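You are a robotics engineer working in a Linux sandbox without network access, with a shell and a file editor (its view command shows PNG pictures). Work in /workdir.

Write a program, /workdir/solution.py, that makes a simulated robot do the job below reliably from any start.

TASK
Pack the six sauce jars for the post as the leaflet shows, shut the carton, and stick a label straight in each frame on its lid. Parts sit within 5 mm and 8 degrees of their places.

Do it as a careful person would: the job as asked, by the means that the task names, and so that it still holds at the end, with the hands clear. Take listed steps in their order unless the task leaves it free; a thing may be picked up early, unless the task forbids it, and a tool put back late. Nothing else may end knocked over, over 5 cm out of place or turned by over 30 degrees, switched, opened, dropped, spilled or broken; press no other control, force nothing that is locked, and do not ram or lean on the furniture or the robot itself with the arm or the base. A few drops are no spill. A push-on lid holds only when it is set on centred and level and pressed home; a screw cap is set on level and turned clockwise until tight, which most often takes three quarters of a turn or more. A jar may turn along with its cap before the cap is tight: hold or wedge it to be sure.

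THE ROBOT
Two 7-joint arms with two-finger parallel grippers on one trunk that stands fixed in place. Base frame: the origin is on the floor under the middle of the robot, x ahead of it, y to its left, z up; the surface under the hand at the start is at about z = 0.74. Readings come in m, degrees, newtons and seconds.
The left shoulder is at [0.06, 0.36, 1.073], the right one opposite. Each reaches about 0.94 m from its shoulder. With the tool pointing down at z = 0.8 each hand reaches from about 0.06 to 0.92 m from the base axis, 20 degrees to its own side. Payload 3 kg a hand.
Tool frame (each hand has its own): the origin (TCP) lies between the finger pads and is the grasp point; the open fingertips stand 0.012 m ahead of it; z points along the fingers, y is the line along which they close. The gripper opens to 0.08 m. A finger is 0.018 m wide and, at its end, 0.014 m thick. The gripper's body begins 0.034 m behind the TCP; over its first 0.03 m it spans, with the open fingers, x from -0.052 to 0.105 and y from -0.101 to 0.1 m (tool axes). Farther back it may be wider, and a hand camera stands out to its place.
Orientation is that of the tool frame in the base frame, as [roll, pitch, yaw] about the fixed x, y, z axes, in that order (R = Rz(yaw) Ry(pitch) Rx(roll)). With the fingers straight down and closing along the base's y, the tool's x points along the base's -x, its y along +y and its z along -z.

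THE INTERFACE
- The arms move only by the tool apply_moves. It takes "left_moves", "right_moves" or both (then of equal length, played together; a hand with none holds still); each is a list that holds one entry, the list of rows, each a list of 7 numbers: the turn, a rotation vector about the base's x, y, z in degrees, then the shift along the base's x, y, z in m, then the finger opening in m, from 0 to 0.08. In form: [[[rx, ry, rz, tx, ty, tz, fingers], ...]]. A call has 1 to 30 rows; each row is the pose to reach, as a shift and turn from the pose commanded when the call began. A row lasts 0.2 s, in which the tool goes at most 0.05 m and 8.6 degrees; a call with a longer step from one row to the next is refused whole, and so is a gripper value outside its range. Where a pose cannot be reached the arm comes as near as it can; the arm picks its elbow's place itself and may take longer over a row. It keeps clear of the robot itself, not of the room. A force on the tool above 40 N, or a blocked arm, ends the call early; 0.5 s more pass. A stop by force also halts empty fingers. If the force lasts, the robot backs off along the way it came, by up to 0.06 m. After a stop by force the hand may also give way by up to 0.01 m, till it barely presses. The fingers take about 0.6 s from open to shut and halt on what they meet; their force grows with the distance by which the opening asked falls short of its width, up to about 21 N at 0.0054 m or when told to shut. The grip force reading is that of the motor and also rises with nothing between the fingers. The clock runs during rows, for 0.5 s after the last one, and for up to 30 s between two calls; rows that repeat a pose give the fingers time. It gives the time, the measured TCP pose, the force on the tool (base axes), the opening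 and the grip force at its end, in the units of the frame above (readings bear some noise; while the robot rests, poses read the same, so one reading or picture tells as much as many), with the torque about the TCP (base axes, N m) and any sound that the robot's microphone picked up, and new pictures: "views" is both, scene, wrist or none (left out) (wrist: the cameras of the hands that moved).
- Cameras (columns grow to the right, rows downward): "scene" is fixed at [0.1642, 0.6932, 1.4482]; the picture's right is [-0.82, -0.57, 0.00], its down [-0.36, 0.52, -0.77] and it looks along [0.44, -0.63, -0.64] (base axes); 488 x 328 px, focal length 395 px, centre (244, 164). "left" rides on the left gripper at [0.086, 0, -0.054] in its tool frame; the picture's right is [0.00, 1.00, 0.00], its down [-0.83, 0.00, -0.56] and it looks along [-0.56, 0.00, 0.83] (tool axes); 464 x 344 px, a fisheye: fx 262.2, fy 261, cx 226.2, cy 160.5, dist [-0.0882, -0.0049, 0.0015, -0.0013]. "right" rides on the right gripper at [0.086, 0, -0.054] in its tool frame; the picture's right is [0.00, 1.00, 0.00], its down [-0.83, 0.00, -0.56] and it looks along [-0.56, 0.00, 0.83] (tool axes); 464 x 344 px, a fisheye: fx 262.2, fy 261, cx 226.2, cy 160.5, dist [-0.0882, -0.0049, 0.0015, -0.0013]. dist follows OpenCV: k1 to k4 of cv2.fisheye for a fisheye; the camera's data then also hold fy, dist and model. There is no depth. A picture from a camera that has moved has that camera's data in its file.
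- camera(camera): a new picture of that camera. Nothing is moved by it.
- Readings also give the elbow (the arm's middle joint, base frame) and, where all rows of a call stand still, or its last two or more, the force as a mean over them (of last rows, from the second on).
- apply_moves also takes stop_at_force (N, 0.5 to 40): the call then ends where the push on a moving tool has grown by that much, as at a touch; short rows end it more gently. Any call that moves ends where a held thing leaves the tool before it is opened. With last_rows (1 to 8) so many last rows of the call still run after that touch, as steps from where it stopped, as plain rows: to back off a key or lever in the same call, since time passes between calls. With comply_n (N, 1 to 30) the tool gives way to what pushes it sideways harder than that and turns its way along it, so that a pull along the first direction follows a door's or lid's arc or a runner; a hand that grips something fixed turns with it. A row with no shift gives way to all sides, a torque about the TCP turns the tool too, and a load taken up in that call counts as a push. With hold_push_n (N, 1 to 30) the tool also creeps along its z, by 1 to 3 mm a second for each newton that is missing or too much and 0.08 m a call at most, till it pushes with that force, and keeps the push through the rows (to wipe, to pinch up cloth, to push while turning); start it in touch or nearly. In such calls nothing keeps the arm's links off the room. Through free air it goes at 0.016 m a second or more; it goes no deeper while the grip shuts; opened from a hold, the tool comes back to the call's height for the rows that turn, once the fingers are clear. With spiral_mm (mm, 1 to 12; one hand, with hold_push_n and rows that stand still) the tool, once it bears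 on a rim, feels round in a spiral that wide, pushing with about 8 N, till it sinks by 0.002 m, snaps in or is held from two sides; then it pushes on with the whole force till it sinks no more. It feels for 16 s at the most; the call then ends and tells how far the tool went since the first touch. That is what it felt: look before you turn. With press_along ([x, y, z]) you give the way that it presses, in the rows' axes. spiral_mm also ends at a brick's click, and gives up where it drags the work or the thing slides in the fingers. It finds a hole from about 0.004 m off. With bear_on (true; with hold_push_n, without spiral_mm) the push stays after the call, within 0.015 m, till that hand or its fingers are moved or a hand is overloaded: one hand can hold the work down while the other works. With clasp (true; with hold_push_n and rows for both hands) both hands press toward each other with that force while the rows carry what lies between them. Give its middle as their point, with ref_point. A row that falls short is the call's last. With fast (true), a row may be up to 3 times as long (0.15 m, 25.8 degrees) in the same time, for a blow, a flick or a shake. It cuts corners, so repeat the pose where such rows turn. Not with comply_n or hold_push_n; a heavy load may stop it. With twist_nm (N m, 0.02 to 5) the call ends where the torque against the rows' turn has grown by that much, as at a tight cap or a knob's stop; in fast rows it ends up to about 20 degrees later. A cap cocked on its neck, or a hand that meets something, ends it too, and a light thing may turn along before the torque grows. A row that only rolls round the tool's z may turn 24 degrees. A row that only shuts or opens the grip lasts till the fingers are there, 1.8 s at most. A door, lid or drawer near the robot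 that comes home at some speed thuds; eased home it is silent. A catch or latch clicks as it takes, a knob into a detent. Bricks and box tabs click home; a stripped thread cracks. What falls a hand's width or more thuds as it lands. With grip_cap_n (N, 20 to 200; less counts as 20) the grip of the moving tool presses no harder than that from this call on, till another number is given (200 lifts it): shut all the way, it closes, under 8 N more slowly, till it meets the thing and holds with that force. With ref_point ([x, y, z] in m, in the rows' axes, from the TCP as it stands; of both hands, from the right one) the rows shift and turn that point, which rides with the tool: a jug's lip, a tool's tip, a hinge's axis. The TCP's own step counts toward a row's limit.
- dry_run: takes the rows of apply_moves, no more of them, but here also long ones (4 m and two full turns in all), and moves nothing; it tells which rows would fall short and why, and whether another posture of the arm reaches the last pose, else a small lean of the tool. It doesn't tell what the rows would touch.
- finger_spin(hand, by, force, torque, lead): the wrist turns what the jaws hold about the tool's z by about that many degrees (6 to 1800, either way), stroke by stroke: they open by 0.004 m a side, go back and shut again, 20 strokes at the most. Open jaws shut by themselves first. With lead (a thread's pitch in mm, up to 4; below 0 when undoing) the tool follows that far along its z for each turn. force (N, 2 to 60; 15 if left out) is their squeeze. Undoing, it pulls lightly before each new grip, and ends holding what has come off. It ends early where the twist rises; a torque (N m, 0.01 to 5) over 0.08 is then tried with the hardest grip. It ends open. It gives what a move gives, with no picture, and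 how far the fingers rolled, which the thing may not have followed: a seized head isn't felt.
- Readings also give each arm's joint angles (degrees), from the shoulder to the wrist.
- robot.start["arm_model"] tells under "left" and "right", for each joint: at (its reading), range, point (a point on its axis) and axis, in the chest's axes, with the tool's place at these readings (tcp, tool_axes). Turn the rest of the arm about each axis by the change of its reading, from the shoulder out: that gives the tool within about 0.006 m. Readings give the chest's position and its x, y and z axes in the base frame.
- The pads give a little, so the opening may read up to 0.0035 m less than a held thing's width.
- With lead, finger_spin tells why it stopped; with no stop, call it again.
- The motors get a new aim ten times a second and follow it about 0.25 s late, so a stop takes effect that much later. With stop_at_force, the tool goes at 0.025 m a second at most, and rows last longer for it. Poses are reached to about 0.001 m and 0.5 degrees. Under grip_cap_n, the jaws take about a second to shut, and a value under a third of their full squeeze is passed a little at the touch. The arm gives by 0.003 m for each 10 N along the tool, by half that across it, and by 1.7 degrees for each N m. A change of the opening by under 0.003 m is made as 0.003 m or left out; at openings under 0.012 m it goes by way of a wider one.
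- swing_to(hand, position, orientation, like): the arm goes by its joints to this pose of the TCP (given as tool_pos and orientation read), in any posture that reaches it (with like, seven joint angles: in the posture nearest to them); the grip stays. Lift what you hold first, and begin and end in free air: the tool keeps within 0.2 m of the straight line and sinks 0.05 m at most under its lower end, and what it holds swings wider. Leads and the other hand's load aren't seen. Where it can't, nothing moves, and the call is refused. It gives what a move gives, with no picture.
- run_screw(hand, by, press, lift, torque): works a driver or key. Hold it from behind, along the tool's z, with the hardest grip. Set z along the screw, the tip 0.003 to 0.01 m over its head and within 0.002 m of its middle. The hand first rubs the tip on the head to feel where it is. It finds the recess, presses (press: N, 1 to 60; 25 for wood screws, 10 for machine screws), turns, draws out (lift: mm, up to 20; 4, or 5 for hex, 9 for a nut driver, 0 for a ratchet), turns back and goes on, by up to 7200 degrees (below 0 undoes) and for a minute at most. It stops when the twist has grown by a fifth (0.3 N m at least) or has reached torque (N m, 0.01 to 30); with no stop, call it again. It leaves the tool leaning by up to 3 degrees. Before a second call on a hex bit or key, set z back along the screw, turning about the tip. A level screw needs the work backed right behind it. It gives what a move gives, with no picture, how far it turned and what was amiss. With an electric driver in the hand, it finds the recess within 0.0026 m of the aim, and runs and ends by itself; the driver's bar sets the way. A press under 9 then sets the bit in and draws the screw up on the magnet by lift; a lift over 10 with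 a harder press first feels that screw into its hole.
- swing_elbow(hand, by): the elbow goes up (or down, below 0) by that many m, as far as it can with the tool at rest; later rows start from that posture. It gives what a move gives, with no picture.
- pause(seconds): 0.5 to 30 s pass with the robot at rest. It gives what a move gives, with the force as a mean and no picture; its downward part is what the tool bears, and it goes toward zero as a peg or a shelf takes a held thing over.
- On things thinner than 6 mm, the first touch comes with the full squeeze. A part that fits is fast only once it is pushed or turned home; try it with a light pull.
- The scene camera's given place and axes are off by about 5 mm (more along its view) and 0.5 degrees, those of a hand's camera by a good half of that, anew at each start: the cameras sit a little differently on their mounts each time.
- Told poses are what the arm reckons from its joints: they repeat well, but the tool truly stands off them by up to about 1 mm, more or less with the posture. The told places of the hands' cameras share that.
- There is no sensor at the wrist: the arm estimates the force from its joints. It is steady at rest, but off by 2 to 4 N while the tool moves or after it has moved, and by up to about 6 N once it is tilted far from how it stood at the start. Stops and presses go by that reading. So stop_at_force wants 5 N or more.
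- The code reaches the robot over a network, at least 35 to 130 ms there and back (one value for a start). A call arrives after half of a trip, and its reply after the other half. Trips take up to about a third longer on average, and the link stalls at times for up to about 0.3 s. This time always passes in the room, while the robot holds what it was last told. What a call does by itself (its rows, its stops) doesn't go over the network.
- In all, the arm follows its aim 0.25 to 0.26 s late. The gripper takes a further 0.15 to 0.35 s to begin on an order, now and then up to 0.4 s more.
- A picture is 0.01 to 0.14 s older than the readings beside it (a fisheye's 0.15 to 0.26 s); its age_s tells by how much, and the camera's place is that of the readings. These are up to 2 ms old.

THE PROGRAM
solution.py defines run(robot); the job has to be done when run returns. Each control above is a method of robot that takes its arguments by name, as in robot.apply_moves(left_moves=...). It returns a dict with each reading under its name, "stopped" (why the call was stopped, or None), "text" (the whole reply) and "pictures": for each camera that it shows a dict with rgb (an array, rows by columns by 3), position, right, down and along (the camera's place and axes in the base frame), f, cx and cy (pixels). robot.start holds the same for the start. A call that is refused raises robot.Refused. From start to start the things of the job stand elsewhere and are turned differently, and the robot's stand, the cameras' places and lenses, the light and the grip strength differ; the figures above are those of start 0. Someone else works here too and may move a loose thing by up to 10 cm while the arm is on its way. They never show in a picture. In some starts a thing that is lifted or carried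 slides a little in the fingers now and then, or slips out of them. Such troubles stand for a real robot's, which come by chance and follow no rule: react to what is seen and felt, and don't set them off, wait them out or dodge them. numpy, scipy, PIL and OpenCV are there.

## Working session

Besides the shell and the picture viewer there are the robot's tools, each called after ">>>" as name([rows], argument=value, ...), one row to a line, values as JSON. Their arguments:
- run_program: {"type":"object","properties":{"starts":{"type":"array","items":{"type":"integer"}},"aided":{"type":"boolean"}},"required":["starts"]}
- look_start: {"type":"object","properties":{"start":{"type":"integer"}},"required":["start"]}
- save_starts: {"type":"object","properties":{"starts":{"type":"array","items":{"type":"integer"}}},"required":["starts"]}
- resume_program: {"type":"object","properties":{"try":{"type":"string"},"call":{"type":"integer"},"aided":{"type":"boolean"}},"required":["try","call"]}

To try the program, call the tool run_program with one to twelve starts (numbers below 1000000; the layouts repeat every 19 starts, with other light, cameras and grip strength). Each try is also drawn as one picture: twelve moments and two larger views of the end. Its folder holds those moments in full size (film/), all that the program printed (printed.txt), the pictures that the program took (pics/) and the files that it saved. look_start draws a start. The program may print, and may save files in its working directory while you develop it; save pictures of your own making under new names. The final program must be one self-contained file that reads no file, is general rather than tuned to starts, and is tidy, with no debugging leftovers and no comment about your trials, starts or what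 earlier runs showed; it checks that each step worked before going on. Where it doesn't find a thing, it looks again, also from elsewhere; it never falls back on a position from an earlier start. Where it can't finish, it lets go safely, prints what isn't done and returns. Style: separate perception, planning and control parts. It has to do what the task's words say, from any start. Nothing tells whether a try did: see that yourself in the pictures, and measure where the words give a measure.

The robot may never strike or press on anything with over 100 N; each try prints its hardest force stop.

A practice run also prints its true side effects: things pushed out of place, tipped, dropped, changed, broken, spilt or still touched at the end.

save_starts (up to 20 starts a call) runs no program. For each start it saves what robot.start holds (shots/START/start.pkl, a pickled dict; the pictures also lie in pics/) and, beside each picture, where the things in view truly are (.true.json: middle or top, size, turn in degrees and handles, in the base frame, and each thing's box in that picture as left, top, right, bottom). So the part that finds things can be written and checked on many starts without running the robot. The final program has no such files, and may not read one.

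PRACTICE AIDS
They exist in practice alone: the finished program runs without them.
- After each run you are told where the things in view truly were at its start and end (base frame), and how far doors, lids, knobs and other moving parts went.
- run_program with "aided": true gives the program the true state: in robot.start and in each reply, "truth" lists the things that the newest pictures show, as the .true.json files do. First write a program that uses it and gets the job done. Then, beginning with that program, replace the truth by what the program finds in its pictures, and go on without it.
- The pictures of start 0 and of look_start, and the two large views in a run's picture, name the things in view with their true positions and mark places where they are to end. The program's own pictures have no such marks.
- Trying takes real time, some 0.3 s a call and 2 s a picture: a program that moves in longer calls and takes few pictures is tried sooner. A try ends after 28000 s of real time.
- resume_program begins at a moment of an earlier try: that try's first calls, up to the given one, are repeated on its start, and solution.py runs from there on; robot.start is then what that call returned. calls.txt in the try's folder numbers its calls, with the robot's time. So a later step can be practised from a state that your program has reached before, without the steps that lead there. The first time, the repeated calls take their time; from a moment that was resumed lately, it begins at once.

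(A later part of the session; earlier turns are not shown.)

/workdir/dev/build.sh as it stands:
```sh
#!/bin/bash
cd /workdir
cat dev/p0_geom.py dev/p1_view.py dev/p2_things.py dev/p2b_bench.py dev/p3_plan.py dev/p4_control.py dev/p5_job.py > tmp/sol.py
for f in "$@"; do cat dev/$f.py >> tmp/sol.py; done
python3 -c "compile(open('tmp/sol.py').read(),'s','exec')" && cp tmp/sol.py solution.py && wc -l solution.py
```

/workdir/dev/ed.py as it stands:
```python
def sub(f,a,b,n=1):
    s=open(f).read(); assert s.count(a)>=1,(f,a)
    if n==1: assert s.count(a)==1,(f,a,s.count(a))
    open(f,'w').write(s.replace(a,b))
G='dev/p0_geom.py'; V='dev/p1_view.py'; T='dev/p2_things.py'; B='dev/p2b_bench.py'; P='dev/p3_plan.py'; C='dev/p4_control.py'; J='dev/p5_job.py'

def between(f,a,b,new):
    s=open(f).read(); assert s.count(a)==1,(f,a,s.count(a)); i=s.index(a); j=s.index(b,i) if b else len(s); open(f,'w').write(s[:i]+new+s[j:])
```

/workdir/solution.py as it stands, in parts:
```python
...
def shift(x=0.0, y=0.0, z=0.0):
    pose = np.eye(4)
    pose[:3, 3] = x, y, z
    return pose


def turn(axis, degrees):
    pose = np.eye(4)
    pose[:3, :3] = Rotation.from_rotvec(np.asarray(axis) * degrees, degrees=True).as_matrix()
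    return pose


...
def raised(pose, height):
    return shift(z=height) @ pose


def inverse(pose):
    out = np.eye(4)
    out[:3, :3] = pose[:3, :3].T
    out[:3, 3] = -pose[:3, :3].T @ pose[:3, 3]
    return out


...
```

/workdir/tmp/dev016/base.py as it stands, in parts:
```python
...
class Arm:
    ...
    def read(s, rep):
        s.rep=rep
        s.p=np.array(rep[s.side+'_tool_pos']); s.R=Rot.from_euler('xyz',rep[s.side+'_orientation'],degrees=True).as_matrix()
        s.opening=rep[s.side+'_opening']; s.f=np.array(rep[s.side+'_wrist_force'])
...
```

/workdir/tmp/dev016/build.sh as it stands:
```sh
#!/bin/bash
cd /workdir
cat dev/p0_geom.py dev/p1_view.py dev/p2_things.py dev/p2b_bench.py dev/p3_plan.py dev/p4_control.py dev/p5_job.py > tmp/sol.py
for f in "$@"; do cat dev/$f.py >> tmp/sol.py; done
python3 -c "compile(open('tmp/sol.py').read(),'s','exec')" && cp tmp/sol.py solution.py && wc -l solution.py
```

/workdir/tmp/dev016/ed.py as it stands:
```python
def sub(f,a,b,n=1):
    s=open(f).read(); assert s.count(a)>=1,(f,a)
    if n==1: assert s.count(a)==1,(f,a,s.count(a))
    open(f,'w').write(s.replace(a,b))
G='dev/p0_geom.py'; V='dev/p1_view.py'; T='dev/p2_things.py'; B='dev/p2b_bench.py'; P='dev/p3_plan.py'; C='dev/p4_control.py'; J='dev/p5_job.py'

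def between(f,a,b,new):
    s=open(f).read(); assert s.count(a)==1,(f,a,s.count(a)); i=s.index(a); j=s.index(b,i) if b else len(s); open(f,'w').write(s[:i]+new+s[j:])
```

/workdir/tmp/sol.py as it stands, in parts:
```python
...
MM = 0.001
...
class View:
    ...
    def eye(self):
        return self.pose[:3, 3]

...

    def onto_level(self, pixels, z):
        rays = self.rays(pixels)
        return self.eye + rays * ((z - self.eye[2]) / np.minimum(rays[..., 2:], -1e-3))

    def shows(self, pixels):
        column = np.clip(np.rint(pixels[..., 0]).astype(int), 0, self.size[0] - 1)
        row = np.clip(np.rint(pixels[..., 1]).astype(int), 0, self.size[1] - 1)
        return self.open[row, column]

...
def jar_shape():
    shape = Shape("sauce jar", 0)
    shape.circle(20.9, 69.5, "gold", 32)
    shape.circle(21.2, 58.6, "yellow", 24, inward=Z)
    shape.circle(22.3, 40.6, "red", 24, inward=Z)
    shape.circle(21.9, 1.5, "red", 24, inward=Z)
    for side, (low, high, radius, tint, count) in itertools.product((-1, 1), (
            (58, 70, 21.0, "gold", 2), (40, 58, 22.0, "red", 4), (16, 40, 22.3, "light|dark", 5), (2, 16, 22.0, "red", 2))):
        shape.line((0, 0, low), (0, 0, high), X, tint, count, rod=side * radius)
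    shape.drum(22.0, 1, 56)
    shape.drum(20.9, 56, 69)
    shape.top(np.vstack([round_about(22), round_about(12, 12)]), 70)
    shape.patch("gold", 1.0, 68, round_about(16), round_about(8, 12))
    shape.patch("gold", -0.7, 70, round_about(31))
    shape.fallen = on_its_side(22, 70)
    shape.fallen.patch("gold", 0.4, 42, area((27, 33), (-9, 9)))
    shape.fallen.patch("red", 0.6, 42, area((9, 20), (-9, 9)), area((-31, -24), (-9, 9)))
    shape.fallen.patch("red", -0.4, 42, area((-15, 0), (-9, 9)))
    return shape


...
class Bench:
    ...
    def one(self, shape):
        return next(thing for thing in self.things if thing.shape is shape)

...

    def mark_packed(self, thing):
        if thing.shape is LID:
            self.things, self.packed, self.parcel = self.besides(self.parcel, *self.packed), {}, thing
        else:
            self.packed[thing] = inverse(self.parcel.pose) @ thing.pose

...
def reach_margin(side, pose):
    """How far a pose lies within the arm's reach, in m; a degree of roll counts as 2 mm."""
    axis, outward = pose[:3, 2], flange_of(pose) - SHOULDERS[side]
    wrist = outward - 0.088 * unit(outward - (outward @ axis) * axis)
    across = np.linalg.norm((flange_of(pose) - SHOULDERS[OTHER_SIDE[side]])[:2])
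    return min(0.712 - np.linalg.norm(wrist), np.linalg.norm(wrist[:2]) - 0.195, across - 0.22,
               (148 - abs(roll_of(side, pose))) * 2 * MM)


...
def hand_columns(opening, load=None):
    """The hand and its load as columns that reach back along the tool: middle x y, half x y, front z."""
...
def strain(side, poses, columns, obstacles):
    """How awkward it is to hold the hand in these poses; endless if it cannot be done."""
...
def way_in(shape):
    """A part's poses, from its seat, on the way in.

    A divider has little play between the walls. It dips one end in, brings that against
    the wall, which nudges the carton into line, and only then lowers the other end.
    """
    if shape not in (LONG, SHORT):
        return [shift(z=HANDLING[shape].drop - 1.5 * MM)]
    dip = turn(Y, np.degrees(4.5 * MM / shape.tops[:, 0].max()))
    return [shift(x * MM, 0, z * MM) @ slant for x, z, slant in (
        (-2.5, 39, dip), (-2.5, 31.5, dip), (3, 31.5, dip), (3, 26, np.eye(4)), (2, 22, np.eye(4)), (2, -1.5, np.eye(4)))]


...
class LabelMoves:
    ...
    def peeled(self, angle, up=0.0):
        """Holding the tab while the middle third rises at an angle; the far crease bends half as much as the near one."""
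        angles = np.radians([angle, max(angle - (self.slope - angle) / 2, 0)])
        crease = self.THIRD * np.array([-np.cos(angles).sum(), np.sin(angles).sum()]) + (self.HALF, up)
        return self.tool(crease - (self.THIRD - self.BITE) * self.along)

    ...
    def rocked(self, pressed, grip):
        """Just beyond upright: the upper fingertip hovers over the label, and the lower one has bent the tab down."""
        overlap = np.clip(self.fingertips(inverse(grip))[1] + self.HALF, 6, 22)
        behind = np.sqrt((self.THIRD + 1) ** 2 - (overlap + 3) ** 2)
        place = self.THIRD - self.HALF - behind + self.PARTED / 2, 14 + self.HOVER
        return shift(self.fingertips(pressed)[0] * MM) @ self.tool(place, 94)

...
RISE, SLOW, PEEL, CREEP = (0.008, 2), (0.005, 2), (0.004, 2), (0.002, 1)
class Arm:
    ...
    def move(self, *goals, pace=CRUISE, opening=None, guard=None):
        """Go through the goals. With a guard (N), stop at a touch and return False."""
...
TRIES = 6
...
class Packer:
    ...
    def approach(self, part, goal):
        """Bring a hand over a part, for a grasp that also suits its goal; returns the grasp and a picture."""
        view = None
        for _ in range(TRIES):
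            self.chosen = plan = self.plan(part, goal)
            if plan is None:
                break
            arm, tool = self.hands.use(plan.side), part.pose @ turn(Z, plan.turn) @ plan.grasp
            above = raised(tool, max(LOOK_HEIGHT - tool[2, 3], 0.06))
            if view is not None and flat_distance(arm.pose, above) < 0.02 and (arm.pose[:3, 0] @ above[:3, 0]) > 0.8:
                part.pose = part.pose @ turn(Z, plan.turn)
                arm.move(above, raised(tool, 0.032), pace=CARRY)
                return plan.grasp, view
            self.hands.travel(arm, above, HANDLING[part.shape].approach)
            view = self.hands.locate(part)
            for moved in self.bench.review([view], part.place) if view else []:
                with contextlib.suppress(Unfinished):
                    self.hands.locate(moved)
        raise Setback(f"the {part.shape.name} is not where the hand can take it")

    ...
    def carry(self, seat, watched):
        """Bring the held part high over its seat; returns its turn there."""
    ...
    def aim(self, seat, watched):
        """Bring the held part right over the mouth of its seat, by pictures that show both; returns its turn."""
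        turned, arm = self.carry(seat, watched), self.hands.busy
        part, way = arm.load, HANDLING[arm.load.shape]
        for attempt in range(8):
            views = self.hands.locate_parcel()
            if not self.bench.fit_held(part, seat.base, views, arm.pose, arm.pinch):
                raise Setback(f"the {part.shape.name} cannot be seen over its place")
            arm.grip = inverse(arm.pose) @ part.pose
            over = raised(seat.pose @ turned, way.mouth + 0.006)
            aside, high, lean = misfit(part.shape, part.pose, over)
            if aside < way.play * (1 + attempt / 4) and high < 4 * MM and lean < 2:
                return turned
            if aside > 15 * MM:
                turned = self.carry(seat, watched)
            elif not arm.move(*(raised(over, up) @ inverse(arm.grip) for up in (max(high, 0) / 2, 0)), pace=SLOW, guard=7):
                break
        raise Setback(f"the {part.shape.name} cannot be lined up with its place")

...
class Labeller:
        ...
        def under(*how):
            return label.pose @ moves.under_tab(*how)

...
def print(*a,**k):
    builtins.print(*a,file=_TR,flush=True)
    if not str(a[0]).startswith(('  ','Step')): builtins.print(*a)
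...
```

```bash
cd /workdir; cat > tmp/e.py <<'EOF'
exec(open('dev/ed.py').read())
sub(P,"np.linalg.norm(wrist[:2]) - 0.195","np.linalg.norm(wrist[:2]) - 0.207")
sub(J,"""        view = None
        for _ in range(TRIES):
            self.chosen = plan = self.plan(part, goal)
            if plan is None:
                break
""","""        view = plan = layout = None
        for attempt in range(TRIES):
            if attempt < 2 or self.bench.differs_from(layout):
                plan, layout = self.plan(part, goal), self.bench.layout()
            if plan is None:
                break
            self.chosen = plan
""")
sub(B,"""    def mark_packed(self, thing):
""","""    def layout(self):
        return np.array([thing.pose for thing in self.things])

    def differs_from(self, layout):
        \"\"\"Whether any thing has been shifted or turned by more than a fit may err.\"\"\"
        change = np.abs(self.layout() - layout)
        return change[:, :3, 3].max() > 3 * MM or change[:, :3, :3].max() > 0.04

    def mark_packed(self, thing):
""")
EOF
python3 tmp/e.py; dev/build.sh; (python3 dev/t9.py 0 1 2 3 4 5 6 7 8 9 > tmp/t9a.txt 2>&1 & python3 dev/t9.py 10 11 12 13 14 15 16 17 18 > tmp/t9b.txt 2>&1; wait); cat tmp/t9a.txt tmp/t9b.txt
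```

```text
1947 solution.py
 0 |foa l23/6(0,14) |lon l7/21(50,33) |sho l7/16(28,33) l8/8(28,30) |net r18/4 r18/4 r27/4 r22/4 r13/4 r83/4 |sau r26/3 r27/3 r26/3 r27/3 r31/3 r99/3 |lid l46/22 (60, 0) (60, 0) 27s
 1 |foa l3/7(0,15) |lon l7/18(-50,33) |sho l5/16(28,30) l8/16(28,30) |net r13/4 r29/4 r9/4 r30/4 r27/4 r84/4 |sau r22/3 r26/3 r27/3 r31/3 r99/3 r9/2t8 |lid l64/22 (55, 0) (55, 0) 24s
 2 |foa l34/6(0,14) |lon l7/18(-50,33)V |sho l7/16(28,33) l8/8(-28,30) |net l10/4 l31/4 l16/4 r18/4 r31/4 r14/4 |sau l19/2t8 l23/3 r12/2t16 r21/3 r31/3 r78/3 |lid l66/22 (60, 0) (60, 0) 27s
 3 |foa l25/6(0,14) |lon l8/17(-14,30) |sho l8/11(-28,30) l8/11(-28,30) |net l13/4 r13/4 r26/4 r31/4 r29/4 r83/4 |sau r16/2t8 r27/3 r27/3 r19/3 r31/3 r40/3 |lid l46/22 (60, 0) (60, 0) 31s
 4 |foa l22/6(0,14) |lon l8/18(0,30) |sho l8/10(-28,30) l8/14(28,30) |net r18/4 r22/4 r12/4 r30/4 r31/4 r78/4t8 |sau l30/3 r16/3 r27/3 r21/3 r27/3 r56/3 |lid l95/22 (60, 0) (60, 0) 29s
 5 |foa l3/7(0,15) |lon l7/21(50,33) |sho r7/14(-28,33) r8/11(-28,30) |net r18/4 r30/4 r31/4 r9/4 r12/4 l92/4t16 |sau r16/3 r25/3 r24/3 r16/3 r31/3 r99/3 |lid l54/22 (60, 0) (60, 0) 35s
 6 |foa l30/6(0,14) |lon l7/21(0,33) |sho l8/16(28,30) l8/16(28,30) |net r12/4 r25/4 r9/4 r30/4 r23/4 r83/4 |sau r22/3 r27/3 r26/3 r31/3 r99/3 r34/3 |lid l55/22 (60, 0) (60, 0) 30s
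 7 |foa r17/6(0,14) |lon l9/14(68,30) |sho l8/11(-40,30) r11/11(-28,33) |net r13/4 r31/4 r12/4 r31/4 r13/4 r31/4t8 |sau r18/2t8 r27/3 r10/3 r25/3 r31/3 r99/3 |lid l44/22 (60, 0) (60, 0) 37s
 8 |foa l3/7(0,15) |lon l7/18(0,33) |sho l8/11(-28,30) l8/8(-28,30) |net l16/4 l31/4 l18/4 l49/4 l21/4 r73/4 |sau l23/3 r18/2t16 l16/2t8 r34/2t16 r99/2t16 r7/2t32V |lid l44/22 (60, 0) (60, 0) 24s
 9 |foa l22/6(0,14) |lon l9/14(-68,30) |sho l8/16(28,30) l8/14(28,30) |net l18/4 l31/4 l26/4 r31/4 r22/4 r70/4 |sau l22/3 l11/3 l17/3 r27/3 r28/3 r97/3 |lid l67/22 (60, 0) (60, 0) 36s
10 |foa l15/6(0,14) |lon l7/21(0,33) |sho l8/16(28,30) l8/16(28,30) |net r18/4 r31/4 r9/4 r28/4 r13/4 r70/4 |sau r23/3 r22/3 r15/3 r27/3 r28/3 r99/3 |lid l87/22 (60, 0) (60, 0) 29s
11 |foa l4/6(0,14) |lon l7/21(0,33) |sho l8/16(-28,30) l8/15(-28,30) |net r15/4 r28/4 r16/4 r28/4 r13/4 r80/4 |sau r26/3 r12/3 r27/3 r27/3 r85/3 r21/3 |lid l53/22 (60, 0) (60, 0) 27s
12 |foa l3/7(0,15) |lon l7/21(0,33) |sho l8/12(-28,30) l8/8(28,30) |net r20/4 r9/4 r25/4 r31/4 r13/4 r77/4 |sau r17/3 r21/3 r14/3 r27/3 r31/3 r99/3 |lid l50/22 (60, 0) (60, 0) 26s
13 |foa l11/6(0,14) |lon l9/13(68,30) |sho l8/16(28,30) l8/16(-28,30) |net l9/4 r31/4 r13/4 r23/4 r8/4 r13/4 |sau r25/3 r25/3 r23/3 r31/3 r31/3 r99/3 |lid l66/22 (60, 0) (60, -16) 31s
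14 |foa l23/6(0,14) |lon l9/14(68,30) |sho l8/16(28,30) l8/11(40,30) |net r13/4 r31/4 r18/4 r21/3t16 r35/4 r76/4t16 |sau r27/3 r22/3 r23/3 r27/3 r30/3 r21/3 |lid l66/22 (60, 0) (60, 0) 29s
15 |foa l23/6(0,14) |lon l7/21(14,33) |sho l7/14(28,33) l8/8(-28,30) |net l9/4 r24/4 r13/4 r46/4 r31/4 r88/4 |sau l17/3 r24/3 r27/3 r37/3 r36/3 r30/3 |lid l57/22 (60, 0) (60, 0) 32s
16 |foa l17/6(0,14) |lon l6/21(-28,33) |sho l8/12(-40,30) l8/16(-28,30) |net l18/4 r13/4 r31/4 r24/4 r31/4 r95/4 |sau r16/2t8 r27/3 r29/3 r21/3 r99/3 r10/2t16H174 |lid l67/22 (60, 0) (60, -8) 33s
17 |foa l22/6(0,14) |lon l7/18(-28,33)V |sho l7/14(28,33) l8/16(28,30) |net r16/4 r13/4 r25/4 r22/4 r31/4 r83/4 |sau r18/3 r27/3 r27/3 r31/3 r99/3 r10/3 |lid l46/22 (60, 0) (60, 0) 27s
18 |foa l3/7(0,15) |lon l9/14(-68,30) |sho l8/11(-28,30) l8/8(-28,30) |net l15/4 r9/4 l35/4 r31/4 r13/4 r83/4 |sau r12/2t16 r27/3 r15/2t8 r28/3 r48/3 r99/3 |lid l44/22 (60, 0) (60, 0) 25s
```

```bash
cd /workdir; awk 'length>120 {print FILENAME": "FNR": "length": "$0}' dev/p*.py; cat > tmp/unused.py <<'EOF'
import ast,collections,re
src=open('solution.py').read(); tree=ast.parse(src)
defs=set()
for n in ast.walk(tree):
    if isinstance(n,(ast.FunctionDef,ast.ClassDef)): defs.add(n.name)
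    elif isinstance(n,ast.Name) and isinstance(n.ctx,ast.Store): defs.add(n.id)
    elif isinstance(n,ast.Attribute) and isinstance(n.ctx,ast.Store): defs.add(n.attr)
    elif isinstance(n,ast.alias): defs.add(n.asname or n.name)
loads=collections.Counter()
for n in ast.walk(tree):
    if isinstance(n,ast.Name) and isinstance(n.ctx,ast.Load): loads[n.id]+=1
    elif isinstance(n,ast.Attribute) and isinstance(n.ctx,ast.Load): loads[n.attr]+=1
print('unused:',sorted(d for d in defs if not loads[d] and not d.startswith('_')))
for f in ast.walk(tree):
    if isinstance(f,ast.FunctionDef):
        st={n.id for n in ast.walk(f) if isinstance(n,ast.Name) and isinstance(n.ctx,ast.Store)}|{a.arg for a in f.args.args}
        ld={n.id for n in ast.walk(f) if isinstance(n,ast.Name) and isinstance(n.ctx,ast.Load)}
        u=[x for x in st-ld if x not in('_','self')]
        if u: print(f.name,u)
EOF
python3 tmp/unused.py
```

```text
dev/p2_things.py: 106: 124:             (58, 70, 21.0, "gold", 2), (40, 58, 22.0, "red", 4), (16, 40, 22.3, "light|dark", 5), (2, 16, 22.0, "red", 2))):
dev/p2b_bench.py: 151: 122:         thing.pose, thing.support, thing.marks_seen = match.pose @ turn(Z, 180 * flipped), match.support, match.marks_seen
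dev/p3_plan.py: 328: 122:         (-2.5, 39, dip), (-2.5, 31.5, dip), (3, 31.5, dip), (3, 26, np.eye(4)), (2, 22, np.eye(4)), (2, -1.5, np.eye(4)))]
dev/p3_plan.py: 383: 122:         """Holding the tab while the middle third rises at an angle; the far crease bends half as much as the near one."""
dev/p3_plan.py: 429: 127:         cost += strain(side, [raised(frame @ laying.rocked(laying.peeled(0), laying.grip), 0.008)], hand_columns(0), obstacles)
dev/p5_job.py: 276: 123:             elif not arm.move(*(raised(over, up) @ inverse(arm.grip) for up in (max(high, 0) / 2, 0)), pace=SLOW, guard=7):
dev/p5_job.py: 371: 122:         if not arm.move(*(under(0, moves.JAW, back, up) for back, up in ((14, 45), (14, 0), (2, 0))), pace=SLOW, guard=7):
unused: ['onto_level', 'run']
```

```bash
cd /workdir; cat > tmp/e.py <<'EOF'
exec(open('dev/ed.py').read())
between(V,"    def onto_level(self, pixels, z):","    def shows(self, pixels):","")
sub(T,"""    for side, (low, high, radius, tint, count) in itertools.product((-1, 1), (
            (58, 70, 21.0, "gold", 2), (40, 58, 22.0, "red", 4), (16, 40, 22.3, "light|dark", 5), (2, 16, 22.0, "red", 2))):
""","""    bands = ((58, 70, 21.0, "gold", 2), (40, 58, 22.0, "red", 4),
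             (16, 40, 22.3, "light|dark", 5), (2, 16, 22.0, "red", 2))
    for side, (low, high, radius, tint, count) in itertools.product((-1, 1), bands):
""")
sub(B,"""        thing.pose, thing.support, thing.marks_seen = match.pose @ turn(Z, 180 * flipped), match.support, match.marks_seen
""","""        thing.pose = match.pose @ turn(Z, 180 * flipped)
        thing.support, thing.marks_seen = match.support, match.marks_seen
""")
sub(P,"""    dip = turn(Y, np.degrees(4.5 * MM / shape.tops[:, 0].max()))
    return [shift(x * MM, 0, z * MM) @ slant for x, z, slant in (
        (-2.5, 39, dip), (-2.5, 31.5, dip), (3, 31.5, dip), (3, 26, np.eye(4)), (2, 22, np.eye(4)), (2, -1.5, np.eye(4)))]
""","""    dip = np.degrees(4.5 * MM / shape.tops[:, 0].max())
    stages = (-2.5, 39, dip), (-2.5, 31.5, dip), (3, 31.5, dip), (3, 26, 0), (2, 22, 0), (2, -1.5, 0)
    return [shift(x * MM, 0, z * MM) @ turn(Y, slant) for x, z, slant in stages]
""")
sub(P,'''"""Holding the tab while the middle third rises at an angle; the far crease bends half as much as the near one."""''',
 '''"""Holding the tab while the middle third rises at an angle; the far crease bends half as much."""''')
sub(P,"""        cost += strain(side, [raised(frame @ laying.rocked(laying.peeled(0), laying.grip), 0.008)], hand_columns(0), obstacles)
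""","""        rocked = frame @ laying.rocked(laying.peeled(0), laying.grip)
        cost += strain(side, [raised(rocked, 0.008)], hand_columns(0), obstacles)
""")
sub(J,"""            if aside > 15 * MM:
                turned = self.carry(seat, watched)
            elif not arm.move(*(raised(over, up) @ inverse(arm.grip) for up in (max(high, 0) / 2, 0)), pace=SLOW, guard=7):
                break
""","""            tool = over @ inverse(arm.grip)
            if aside > 15 * MM:
                turned = self.carry(seat, watched)
            elif not arm.move(raised(tool, max(high, 0) / 2), tool, pace=SLOW, guard=7):
                break
""")
sub(J,"""        if not arm.move(*(under(0, moves.JAW, back, up) for back, up in ((14, 45), (14, 0), (2, 0))), pace=SLOW, guard=7):
            return False
""","""        way_under = [under(0, moves.JAW, back, up) for back, up in ((14, 45), (14, 0), (2, 0))]
        if not arm.move(*way_under, pace=SLOW, guard=7):
            return False
""")
EOF
python3 tmp/e.py; dev/build.sh; python3 tmp/unused.py; awk 'length>120' solution.py; cp solution.py tmp/final_v1.py; dev/build.sh tail
```

```text
1948 solution.py
unused: ['run']
2045 solution.py
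```

>>> run_program(starts=[100,102,109,113,103,111,108,115,116,104,107,118])

```text
start 100: the program ran to its end; ended at 1007 s after 441 calls; force stops 1, the hardest at 40 N; side effects: none; picture: runs/040_start100/film.png
truly, at the start (base frame, m): jar carton middle [0.56, 0.106, 0.763], turned -89.0 degrees; foam pad middle [0.403, 0.077, 0.745], turned -95.0 degrees; long divider middle [0.385, 0.38, 0.764], turned -90.0 degrees; short divider middle [0.343, 0.38, 0.764], turned -90.0 degrees; short divider middle [0.301, 0.38, 0.764], turned -90.0 degrees; net sleeve middle [0.29, -0.066, 0.764], turned 90.0 degrees; sauce jar middle [0.538, -0.063, 0.775], turned -95.0 degrees; net sleeve middle [0.315, -0.142, 0.764], turned 88.0 degrees; sauce jar middle [0.496, -0.188, 0.775], turned -88.0 degrees; net sleeve middle [0.259, -0.228, 0.764], turned -28.0 degrees; sauce jar middle [0.486, -0.266, 0.775], turned -64.0 degrees; net sleeve middle [0.407, -0.224, 0.764], turned -82.0 degrees; sauce jar middle [0.618, -0.051, 0.775], turned -83.0 degrees; net sleeve middle [0.405, -0.124, 0.764], turned 136.0 degrees; sauce jar middle [0.59, -0.17, 0.775], turned 97.0 degrees; net sleeve middle [0.672, -0.235, 0.764], turned 52.0 degrees
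truly, at the end (base frame, m): jar carton middle [0.561, 0.104, 0.763], turned -88.0 degrees; carton lid middle [0.563, 0.105, 0.815], turned -88.0 degrees; address label middle [0.56, 0.161, 0.831], turned -88.0 degrees; fragile label middle [0.565, 0.05, 0.831], turned -88.0 degrees; divider stand middle [0.345, 0.38, 0.749], turned -89.0 degrees; label feeder middle [0.718, 0.449, 0.782], turned -117.0 degrees
Setback: the hand met something on its way.
The parcel is packed, shut and labelled.
cpu 164.392355498

start 102: the program ran to its end; ended at 1002 s after 435 calls; force stops 0; side effects: none; picture: runs/040_start102/film.png
truly, at the start (base frame, m): jar carton middle [0.564, 0.152, 0.763], turned -84.0 degrees; foam pad middle [0.314, 0.192, 0.745], turned -92.0 degrees; long divider middle [0.411, 0.351, 0.764], turned -97.0 degrees; short divider middle [0.369, 0.357, 0.764], turned -97.0 degrees; short divider middle [0.328, 0.362, 0.764], turned -97.0 degrees; net sleeve middle [0.314, 0.042, 0.764], turned -61.0 degrees; sauce jar middle [0.506, -0.004, 0.775], turned -159.0 degrees; net sleeve middle [0.323, -0.081, 0.764], turned 141.0 degrees; sauce jar middle [0.522, -0.127, 0.775], turned 150.0 degrees; net sleeve middle [0.31, -0.231, 0.764], turned 132.0 degrees; sauce jar middle [0.475, -0.206, 0.775], turned -93.0 degrees; net sleeve middle [0.422, 0.022, 0.764], turned 127.0 degrees; sauce jar middle [0.586, -0.012, 0.775], turned -83.0 degrees; net sleeve middle [0.412, -0.094, 0.764], turned -30.0 degrees; sauce jar middle [0.604, -0.114, 0.775], turned -103.0 degrees; net sleeve middle [0.399, -0.188, 0.764], turned 167.0 degrees
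truly, at the end (base frame, m): jar carton middle [0.565, 0.149, 0.763], turned -83.0 degrees; carton lid middle [0.564, 0.148, 0.815], turned -83.0 degrees; address label middle [0.557, 0.203, 0.831], turned -83.0 degrees; fragile label middle [0.572, 0.094, 0.831], turned -83.0 degrees; divider stand middle [0.37, 0.357, 0.749], turned -98.0 degrees; spool middle [0.393, 0.733, 0.78], turned -90.0 degrees; spool block middle [0.483, 0.733, 0.747], turned -90.0 degrees; label feeder middle [0.782, 0.469, 0.782], turned -90.0 degrees
The parcel is packed, shut and labelled.
cpu 183.710294462

start 109: the program ran to its end; ended at 956 s after 426 calls; force stops 0; side effects: none; picture: runs/040_start109/film.png
truly, at the start (base frame, m): jar carton middle [0.545, 0.011, 0.763], turned -95.0 degrees; foam pad middle [0.35, 0.026, 0.745], turned -90.0 degrees; long divider middle [0.402, 0.253, 0.764], turned -84.0 degrees; short divider middle [0.36, 0.248, 0.764], turned -84.0 degrees; short divider middle [0.318, 0.244, 0.764], turned -84.0 degrees; net sleeve middle [0.306, -0.127, 0.764], turned 90.0 degrees; sauce jar middle [0.485, -0.15, 0.775], turned -144.0 degrees; net sleeve middle [0.289, -0.223, 0.764], turned -4.0 degrees; sauce jar middle [0.602, -0.35, 0.775], turned 1.0 degrees; net sleeve middle [0.308, -0.322, 0.764], turned 116.0 degrees; sauce jar middle [0.527, -0.351, 0.775], turned -88.0 degrees; net sleeve middle [0.398, -0.165, 0.764], turned 150.0 degrees; sauce jar middle [0.586, -0.162, 0.775], turned 107.0 degrees; net sleeve middle [0.395, -0.245, 0.764], turned 97.0 degrees; sauce jar middle [0.615, -0.26, 0.775], turned -147.0 degrees; net sleeve middle [0.414, -0.338, 0.764], turned 178.0 degrees
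truly, at the end (base frame, m): jar carton middle [0.55, 0.006, 0.763], turned -94.0 degrees; carton lid middle [0.55, 0.006, 0.815], turned -93.0 degrees; address label middle [0.555, 0.061, 0.831], turned -93.0 degrees; fragile label middle [0.547, -0.049, 0.831], turned -93.0 degrees; blue label roll middle [0.393, 0.493, 0.76], turned -10.0 degrees; red label roll middle [0.483, 0.493, 0.76], turned -90.0 degrees; spool block middle [0.483, 0.583, 0.747], turned -90.0 degrees; yellow label roll middle [0.573, 0.493, 0.76], turned -50.0 degrees; spool middle [0.573, 0.583, 0.78], turned -90.0 degrees; divider stand middle [0.36, 0.248, 0.749], turned -84.0 degrees; dispenser base middle [0.533, 0.805, 0.763], turned -90.0 degrees
The parcel is packed, shut and labelled.
cpu 143.909976881

start 113: the program ran to its end; ended at 970 s after 456 calls; force stops 0; side effects: none; picture: runs/040_start113/film.png
truly, at the start (base frame, m): jar carton middle [0.709, 0.059, 0.763], turned -86.0 degrees; foam pad middle [0.545, 0.051, 0.745], turned -89.0 degrees; long divider middle [0.544, 0.254, 0.764], turned -67.0 degrees; short divider middle [0.505, 0.238, 0.764], turned -67.0 degrees; short divider middle [0.466, 0.221, 0.764], turned -67.0 degrees; net sleeve middle [0.422, -0.051, 0.764], turned 152.0 degrees; sauce jar middle [0.635, -0.114, 0.775], turned -157.0 degrees; net sleeve middle [0.461, -0.17, 0.764], turned 99.0 degrees; sauce jar middle [0.707, -0.266, 0.775], turned 91.0 degrees; net sleeve middle [0.438, -0.268, 0.764], turned -80.0 degrees; sauce jar middle [0.803, -0.253, 0.775], turned 174.0 degrees; net sleeve middle [0.545, -0.109, 0.764], turned 159.0 degrees; sauce jar middle [0.725, -0.104, 0.775], turned 7.0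 degrees; net sleeve middle [0.587, -0.193, 0.764], turned 167.0 degrees; sauce jar middle [0.71, -0.193, 0.775], turned -41.0 degrees; net sleeve middle [0.541, -0.288, 0.764], turned -63.0 degrees
truly, at the end (base frame, m): jar carton middle [0.71, 0.057, 0.763], turned -85.0 degrees; carton lid middle [0.711, 0.056, 0.815], turned -85.0 degrees; address label middle [0.707, 0.112, 0.831], turned -85.0 degrees; fragile label middle [0.717, 0.002, 0.831], turned -85.0 degrees; blue label roll middle [0.543, 0.543, 0.76], turned -10.0 degrees; spool middle [0.543, 0.633, 0.78], turned -90.0 degrees; clip disc middle [0.466, 0.665, 0.748], turned 90.0 degrees; red label roll middle [0.633, 0.543, 0.76], turned -90.0 degrees; spool middle [0.633, 0.633, 0.78], turned -90.0 degrees; spool block middle [0.633, 0.633, 0.747], turned -90.0 degrees; divider stand middle [0.505, 0.238, 0.749], turned -67.0 degrees; yellow label roll middle [0.723, 0.543, 0.76], turned -50.0 degrees; spool middle [0.723, 0.633, 0.78], turned -90.0 degrees
Setback: the foam pad slipped out of the fingers.
Setback: the foam pad slipped out of the fingers.
The parcel is packed, shut and labelled.
cpu 131.884395316

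start 103: the program ran to its end; ended at 1297 s after 573 calls; force stops 1, the hardest at 40 N; side effects: none; picture: runs/040_start103/film.png
truly, at the start (base frame, m): jar carton middle [0.735, 0.109, 0.763], turned -91.0 degrees; foam pad middle [0.565, 0.115, 0.745], turned -94.0 degrees; long divider middle [0.547, 0.37, 0.764], turned -70.0 degrees; short divider middle [0.508, 0.356, 0.764], turned -70.0 degrees; short divider middle [0.468, 0.341, 0.764], turned -70.0 degrees; net sleeve middle [0.52, -0.043, 0.764], turned -4.0 degrees; sauce jar middle [0.922, -0.202, 0.775], turned -33.0 degrees; net sleeve middle [0.462, -0.188, 0.764], turned 94.0 degrees; sauce jar middle [0.682, -0.137, 0.775], turned -108.0 degrees; net sleeve middle [0.43, -0.043, 0.764], turned 170.0 degrees; sauce jar middle [0.638, -0.213, 0.775], turned -154.0 degrees; net sleeve middle [0.625, -0.05, 0.764], turned -118.0 degrees; sauce jar middle [0.718, -0.049, 0.775], turned 82.0 degrees; net sleeve middle [0.551, -0.14, 0.764], turned 143.0 degrees; sauce jar middle [0.801, -0.101, 0.775], turned -134.0 degrees; net sleeve middle [0.543, -0.24, 0.764], turned 173.0 degrees
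truly, at the end (base frame, m): jar carton middle [0.737, 0.106, 0.763], turned -90.0 degrees; carton lid middle [0.738, 0.107, 0.815], turned -90.0 degrees; address label middle [0.739, 0.163, 0.831], turned -91.0 degrees; fragile label middle [0.74, 0.052, 0.831], turned -90.0 degrees; blue label roll middle [0.543, 0.593, 0.76], turned -10.0 degrees; divider stand middle [0.508, 0.356, 0.749], turned -69.0 degrees; spool middle [0.543, 0.683, 0.78], turned -90.0 degrees; red label roll middle [0.633, 0.593, 0.76], turned -90.0 degrees; spool middle [0.633, 0.683, 0.78], turned -90.0 degrees; spool block middle [0.633, 0.683, 0.747], turned -90.0 degrees; yellow label roll middle [0.723, 0.593, 0.76], turned -50.0 degrees; spool middle [0.723, 0.683, 0.78], turned -90.0 degrees
Setback: the net sleeve slipped out of the fingers.
Setback: the net sleeve slipped out of the fingers.
Setback: the net sleeve slipped out of the fingers.
Setback: the net sleeve slipped out of the fingers.
Setback: the net sleeve slipped out of the fingers.
Setback: the net sleeve slipped out of the fingers.
The parcel is packed, shut and labelled.
cpu 217.868837174

start 111: the program ran to its end; ended at 371 s after 179 calls; force stops 0; side effects: none; picture: runs/040_start111/film.png
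truly, at the start (base frame, m): jar carton middle [0.615, 0.096, 0.763], turned -95.0 degrees; foam pad middle [0.425, 0.131, 0.745], turned 113.0 degrees; long divider middle [0.471, 0.352, 0.764], turned -72.0 degrees; short divider middle [0.431, 0.339, 0.764], turned -72.0 degrees; short divider middle [0.391, 0.327, 0.764], turned -72.0 degrees; net sleeve middle [0.349, -0.031, 0.764], turned -90.0 degrees; sauce jar middle [0.543, -0.082, 0.775], turned 14.0 degrees; net sleeve middle [0.366, -0.145, 0.764], turned 110.0 degrees; sauce jar middle [0.552, -0.161, 0.775], turned 161.0 degrees; net sleeve middle [0.37, -0.234, 0.764], turned 124.0 degrees; sauce jar middle [0.587, -0.238, 0.775], turned 46.0 degrees; net sleeve middle [0.426, -0.06, 0.764], turned 158.0 degrees; sauce jar middle [0.657, -0.065, 0.775], turned -39.0 degrees; net sleeve middle [0.466, -0.151, 0.764], turned 165.0 degrees; sauce jar middle [0.649, -0.155, 0.775], turned -103.0 degrees; net sleeve middle [0.455, -0.242, 0.764], turned 170.0 degrees
truly, at the end (base frame, m): jar carton middle [0.615, 0.094, 0.763], turned -94.0 degrees; foam pad middle [0.615, 0.093, 0.749], turned 86.0 degrees; long divider middle [0.615, 0.094, 0.771], turned -94.0 degrees; short divider middle [0.618, 0.125, 0.771], turned -4.0 degrees; short divider middle [0.613, 0.063, 0.771], turned -5.0 degrees; net sleeve middle [0.349, -0.031, 0.764], turned -90.0 degrees; sauce jar middle [0.543, -0.082, 0.775], turned 14.0 degrees; net sleeve middle [0.366, -0.145, 0.764], turned 110.0 degrees; sauce jar middle [0.552, -0.161, 0.775], turned 161.0 degrees; net sleeve middle [0.37, -0.234, 0.764], turned 124.0 degrees; sauce jar middle [0.587, -0.238, 0.775], turned 46.0 degrees; net sleeve middle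 [0.652, 0.154, 0.778], turned -161.0 degrees; sauce jar middle [0.657, -0.065, 0.775], turned -39.0 degrees; net sleeve middle [0.495, -0.004, 0.766], turned 108.0 degrees; sauce jar middle [0.649, -0.155, 0.775], turned -103.0 degrees; net sleeve middle [0.455, -0.242, 0.764], turned 170.0 degrees
Setback: the net sleeve slipped out of the fingers.
Not done: the net sleeves and what follows, as the net sleeve cannot be found.
cpu 51.447536023

start 108: the program ran to its end; ended at 1107 s after 498 calls; force stops 0; side effects: none; picture: runs/040_start108/film.png
truly, at the start (base frame, m): jar carton middle [0.626, 0.053, 0.763], turned -95.0 degrees; foam pad middle [0.428, 0.075, 0.745], turned -100.0 degrees; long divider middle [0.44, 0.285, 0.764], turned -100.0 degrees; short divider middle [0.399, 0.292, 0.764], turned -100.0 degrees; short divider middle [0.357, 0.299, 0.764], turned -100.0 degrees; net sleeve middle [0.375, -0.086, 0.764], turned 94.0 degrees; sauce jar middle [0.548, -0.115, 0.775], turned -140.0 degrees; net sleeve middle [0.361, -0.169, 0.764], turned -153.0 degrees; sauce jar middle [0.547, -0.195, 0.775], turned -117.0 degrees; net sleeve middle [0.368, -0.28, 0.764], turned 124.0 degrees; sauce jar middle [0.585, -0.269, 0.775], turned 169.0 degrees; net sleeve middle [0.465, -0.11, 0.764], turned -8.0 degrees; sauce jar middle [0.661, -0.098, 0.775], turned -65.0 degrees; net sleeve middle [0.454, -0.197, 0.764], turned 155.0 degrees; sauce jar middle [0.695, -0.218, 0.775], turned -77.0 degrees; net sleeve middle [0.713, -0.291, 0.764], turned 6.0 degrees
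truly, at the end (base frame, m): jar carton middle [0.628, 0.05, 0.763], turned -94.0 degrees; carton lid middle [0.628, 0.05, 0.815], turned 86.0 degrees; address label middle [0.632, 0.106, 0.831], turned -94.0 degrees; fragile label middle [0.624, -0.005, 0.831], turned -94.0 degrees; blue label roll middle [0.443, 0.543, 0.76], turned -10.0 degrees; red label roll middle [0.533, 0.543, 0.76], turned -90.0 degrees; spool block middle [0.533, 0.633, 0.747], turned -90.0 degrees; yellow label roll middle [0.623, 0.543, 0.76], turned -50.0 degrees; divider stand middle [0.399, 0.292, 0.749], turned -99.0 degrees; spool middle [0.623, 0.633, 0.78], turned -90.0 degrees
Setback: the foam pad is no longer under the hand.
Setback: the net sleeve slipped out of the fingers.
Setback: the fingers did not get hold of the net sleeve.
Setback: the sauce jar slipped out of the fingers.
The parcel is packed, shut and labelled.
cpu 198.962587301

start 115: the program ran to its end; ended at 961 s after 440 calls; force stops 0; side effects: none; picture: runs/040_start115/film.png
truly, at the start (base frame, m): jar carton middle [0.665, -0.011, 0.763], turned -1.0 degrees; foam pad middle [0.472, -0.018, 0.745], turned 100.0 degrees; long divider middle [0.555, 0.205, 0.764], turned -87.0 degrees; short divider middle [0.513, 0.202, 0.764], turned -87.0 degrees; short divider middle [0.471, 0.2, 0.764], turned -87.0 degrees; net sleeve middle [0.477, -0.163, 0.764], turned 79.0 degrees; sauce jar middle [0.648, -0.286, 0.775], turned -92.0 degrees; net sleeve middle [0.446, -0.24, 0.764], turned -178.0 degrees; sauce jar middle [0.752, -0.244, 0.775], turned 94.0 degrees; net sleeve middle [0.464, -0.327, 0.764], turned 130.0 degrees; sauce jar middle [0.657, -0.366, 0.775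], turned -43.0 degrees; net sleeve middle [0.737, -0.135, 0.764], turned 167.0 degrees; sauce jar middle [0.651, -0.212, 0.775], turned 140.0 degrees; net sleeve middle [0.568, -0.251, 0.764], turned 180.0 degrees; sauce jar middle [0.867, -0.311, 0.775], turned 71.0 degrees; net sleeve middle [0.548, -0.339, 0.764], turned 172.0 degrees
truly, at the end (base frame, m): jar carton middle [0.662, -0.012, 0.763], turned 0.0 degrees; carton lid middle [0.663, -0.012, 0.815], turned -1.0 degrees; address label middle [0.718, -0.013, 0.831], turned 179.0 degrees; fragile label middle [0.607, -0.013, 0.831], turned 179.0 degrees; blue label roll middle [0.543, 0.493, 0.76], turned -10.0 degrees; spool middle [0.543, 0.583, 0.78], turned -90.0 degrees; clip disc middle [0.466, 0.615, 0.748], turned 90.0 degrees; red label roll middle [0.633, 0.493, 0.76], turned -90.0 degrees; spool middle [0.633, 0.583, 0.78], turned -90.0 degrees; spool block middle [0.633, 0.583, 0.747], turned -90.0 degrees; yellow label roll middle [0.723, 0.493, 0.76], turned -50.0 degrees; spool middle [0.723, 0.583, 0.78], turned -90.0 degrees; divider stand middle [0.513, 0.202, 0.749], turned -87.0 degrees
Setback: the net sleeve is no longer under the hand.
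The parcel is packed, shut and labelled.
cpu 132.327497411

start 116: the program ran to its end; ended at 959 s after 433 calls; force stops 0; side effects: none; picture: runs/040_start116/film.png
truly, at the start (base frame, m): jar carton middle [0.713, 0.096, 0.763], turned -95.0 degrees; foam pad middle [0.516, 0.138, 0.745], turned 19.0 degrees; long divider middle [0.537, 0.365, 0.764], turned -88.0 degrees; short divider middle [0.495, 0.364, 0.764], turned -88.0 degrees; short divider middle [0.453, 0.362, 0.764], turned -88.0 degrees; net sleeve middle [0.447, -0.027, 0.764], turned -41.0 degrees; sauce jar middle [0.646, -0.059, 0.775], turned -145.0 degrees; net sleeve middle [0.421, -0.134, 0.764], turned 24.0 degrees; sauce jar middle [0.611, -0.154, 0.775], turned -109.0 degrees; net sleeve middle [0.527, -0.24, 0.764], turned 11.0 degrees; sauce jar middle [0.615, -0.234, 0.775], turned -96.0 degrees; net sleeve middle [0.545, -0.069, 0.764], turned -172.0 degrees; sauce jar middle [0.76, -0.051, 0.775], turned -83.0 degrees; net sleeve middle [0.512, -0.156, 0.764], turned 45.0 degrees; sauce jar middle [0.689, -0.165, 0.775], turned -45.0 degrees; net sleeve middle [0.823, -0.22, 0.764], turned -137.0 degrees
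truly, at the end (base frame, m): jar carton middle [0.715, 0.092, 0.763], turned -94.0 degrees; carton lid middle [0.716, 0.093, 0.815], turned 86.0 degrees; address label middle [0.72, 0.148, 0.831], turned -94.0 degrees; fragile label middle [0.713, 0.038, 0.831], turned -94.0 degrees; blue label roll middle [0.543, 0.593, 0.76], turned -10.0 degrees; divider stand middle [0.495, 0.364, 0.749], turned -88.0 degrees; red label roll middle [0.633, 0.593, 0.76], turned -90.0 degrees; spool middle [0.633, 0.683, 0.78], turned -90.0 degrees; spool block middle [0.633, 0.683, 0.747], turned -90.0 degrees; yellow label roll middle [0.723, 0.593, 0.76], turned -50.0 degrees; spool middle [0.723, 0.683, 0.78], turned -90.0 degrees
The parcel is packed, shut and labelled.
cpu 136.957710056

start 104: the program ran to its end; ended at 1033 s after 447 calls; force stops 0; side effects: none; picture: runs/040_start104/film.png
truly, at the start (base frame, m): jar carton middle [0.615, 0.16, 0.763], turned -89.0 degrees; foam pad middle [0.416, 0.18, 0.745], turned -103.0 degrees; long divider middle [0.459, 0.421, 0.764], turned -68.0 degrees; short divider middle [0.42, 0.405, 0.764], turned -68.0 degrees; short divider middle [0.381, 0.389, 0.764], turned -68.0 degrees; net sleeve middle [0.36, 0.014, 0.764], turned 97.0 degrees; sauce jar middle [0.566, -0.003, 0.775], turned -138.0 degrees; net sleeve middle [0.342, -0.101, 0.764], turned -3.0 degrees; sauce jar middle [0.541, -0.105, 0.775], turned -127.0 degrees; net sleeve middle [0.373, -0.184, 0.764], turned -8.0 degrees; sauce jar middle [0.545, -0.194, 0.775], turned 142.0 degrees; net sleeve middle [0.445, 0.02, 0.764], turned 93.0 degrees; sauce jar middle [0.651, -0.012, 0.775], turned -81.0 degrees; net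 sleeve middle [0.43, -0.075, 0.764], turned 149.0 degrees; sauce jar middle [0.642, -0.083, 0.775], turned -54.0 degrees; net sleeve middle [0.449, -0.188, 0.764], turned -173.0 degrees
truly, at the end (base frame, m): jar carton middle [0.618, 0.157, 0.763], turned -89.0 degrees; carton lid middle [0.619, 0.158, 0.815], turned -88.0 degrees; address label middle [0.618, 0.213, 0.831], turned -88.0 degrees; fragile label middle [0.622, 0.104, 0.831], turned -88.0 degrees; divider stand middle [0.42, 0.405, 0.749], turned -68.0 degrees; blue label roll middle [0.443, 0.643, 0.76], turned -10.0 degrees; red label roll middle [0.533, 0.643, 0.76], turned -90.0 degrees; spool middle [0.443, 0.733, 0.78], turned -90.0 degrees; yellow label roll middle [0.623, 0.643, 0.76], turned -50.0 degrees; spool middle [0.533, 0.733, 0.78], turned -90.0 degrees; spool block middle [0.533, 0.733, 0.747], turned -90.0 degrees; clip disc middle [0.366, 0.765, 0.748], turned 90.0 degrees; spool middle [0.623, 0.733, 0.78], turned -90.0 degrees
Setback: the net sleeve slipped out of the fingers.
The parcel is packed, shut and labelled.
cpu 181.556253193

start 107: the program ran to its end; ended at 939 s after 430 calls; force stops 0; side effects: none; picture: runs/040_start107/film.png
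truly, at the start (base frame, m): jar carton middle [0.645, -0.059, 0.763], turned -89.0 degrees; foam pad middle [0.472, 0.028, 0.745], turned -78.0 degrees; long divider middle [0.522, 0.247, 0.764], turned -89.0 degrees; short divider middle [0.48, 0.246, 0.764], turned -89.0 degrees; short divider middle [0.438, 0.245, 0.764], turned -89.0 degrees; net sleeve middle [0.386, -0.167, 0.764], turned 59.0 degrees; sauce jar middle [0.598, -0.215, 0.775], turned -140.0 degrees; net sleeve middle [0.407, -0.25, 0.764], turned 102.0 degrees; sauce jar middle [0.634, -0.318, 0.775], turned -38.0 degrees; net sleeve middle [0.43, -0.347, 0.764], turned 91.0 degrees; sauce jar middle [0.581, -0.389, 0.775], turned -80.0 degrees; net sleeve middle [0.503, -0.207, 0.764], turned 161.0 degrees; sauce jar middle [0.683, -0.206, 0.775], turned 32.0 degrees; net sleeve middle [0.543, -0.296, 0.764], turned 88.0 degrees; sauce jar middle [0.715, -0.285, 0.775], turned 24.0 degrees; net sleeve middle [0.501, -0.373, 0.764], turned 177.0 degrees
truly, at the end (base frame, m): jar carton middle [0.649, -0.061, 0.763], turned -87.0 degrees; carton lid middle [0.65, -0.062, 0.815], turned -87.0 degrees; address label middle [0.648, -0.006, 0.831], turned -87.0 degrees; fragile label middle [0.654, -0.116, 0.831], turned -87.0 degrees; spool middle [0.493, 0.533, 0.78], turned -90.0 degrees; blue label roll middle [0.493, 0.443, 0.76], turned -10.0 degrees; clip disc middle [0.416, 0.565, 0.748], turned 90.0 degrees; spool middle [0.583, 0.533, 0.78], turned -90.0 degrees; red label roll middle [0.583, 0.443, 0.76], turned -90.0 degrees; spool block middle [0.583, 0.533, 0.747], turned -90.0 degrees; spool middle [0.673, 0.533, 0.78], turned -90.0 degrees; yellow label roll middle [0.673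, 0.443, 0.76], turned -50.0 degrees; divider stand middle [0.48, 0.246, 0.749], turned -89.0 degrees; locking bar middle [0.505, 0.755, 0.746], turned -89.0 degrees; dispenser base middle [0.633, 0.755, 0.763], turned -90.0 degrees
Setback: the foam pad is no longer under the hand.
The parcel is packed, shut and labelled.
cpu 132.031974519

start 118: the program ran to its end; ended at 1212 s after 546 calls; force stops 0; side effects: none; picture: runs/040_start118/film.png
truly, at the start (base frame, m): jar carton middle [0.608, 0.007, 0.763], turned -90.0 degrees; foam pad middle [0.408, 0.02, 0.745], turned 119.0 degrees; long divider middle [0.435, 0.236, 0.764], turned -124.0 degrees; short divider middle [0.4, 0.26, 0.764], turned -124.0 degrees; short divider middle [0.365, 0.284, 0.764], turned -124.0 degrees; net sleeve middle [0.367, -0.157, 0.764], turned 97.0 degrees; sauce jar middle [0.601, 0.173, 0.775], turned -14.0 degrees; net sleeve middle [0.339, -0.24, 0.764], turned 29.0 degrees; sauce jar middle [0.542, -0.195, 0.775], turned -105.0 degrees; net sleeve middle [0.358, -0.328, 0.764], turned 120.0 degrees; sauce jar middle [0.592, -0.333, 0.775], turned 23.0 degrees; net sleeve middle [0.452, -0.144, 0.764], turned 138.0 degrees; sauce jar middle [0.677, -0.165, 0.775], turned -77.0 degrees; net sleeve middle [0.433, -0.245, 0.764], turned 172.0 degrees; sauce jar middle [0.679, -0.234, 0.775], turned -78.0 degrees; net sleeve middle [0.443, -0.319, 0.764], turned -175.0 degrees
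truly, at the end (base frame, m): jar carton middle [0.609, 0.002, 0.763], turned -89.0 degrees; carton lid middle [0.609, 0.003, 0.815], turned 92.0 degrees; address label middle [0.606, 0.058, 0.831], turned -88.0 degrees; fragile label middle [0.61, -0.053, 0.831], turned -88.0 degrees; blue label roll middle [0.443, 0.493, 0.76], turned -10.0 degrees; spool middle [0.443, 0.583, 0.78], turned -90.0 degrees; red label roll middle [0.533, 0.493, 0.76], turned -90.0 degrees; spool middle [0.533, 0.583, 0.78], turned -90.0 degrees; clip disc middle [0.366, 0.615, 0.748], turned 90.0 degrees; spool block middle [0.533, 0.583, 0.747], turned -90.0 degrees; yellow label roll middle [0.623, 0.493, 0.76], turned -50.0 degrees; spool middle [0.623, 0.583, 0.78], turned -90.0 degrees; divider stand middle [0.4, 0.26, 0.749], turned -124.0 degrees; steel rod middle [0.397, 0.805, 0.757], turned 0.0 degrees; rubber rod middle [0.353, 0.805, 0.757], turned 0.0 degrees; locking bar middle [0.455, 0.805, 0.746], turned -89.0 degrees
Setback: the net sleeve slipped out of the fingers.
Setback: the fingers did not get hold of the net sleeve.
Setback: the net sleeve slipped out of the fingers.
Setback: the net sleeve slipped out of the fingers.
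Setback: the net sleeve slipped out of the fingers.
Setback: the net sleeve slipped out of the fingers.
Setback: the net sleeve slipped out of the fingers.
Setback: the net sleeve slipped out of the fingers.
The parcel is packed, shut and labelled.
cpu 222.431715724
```

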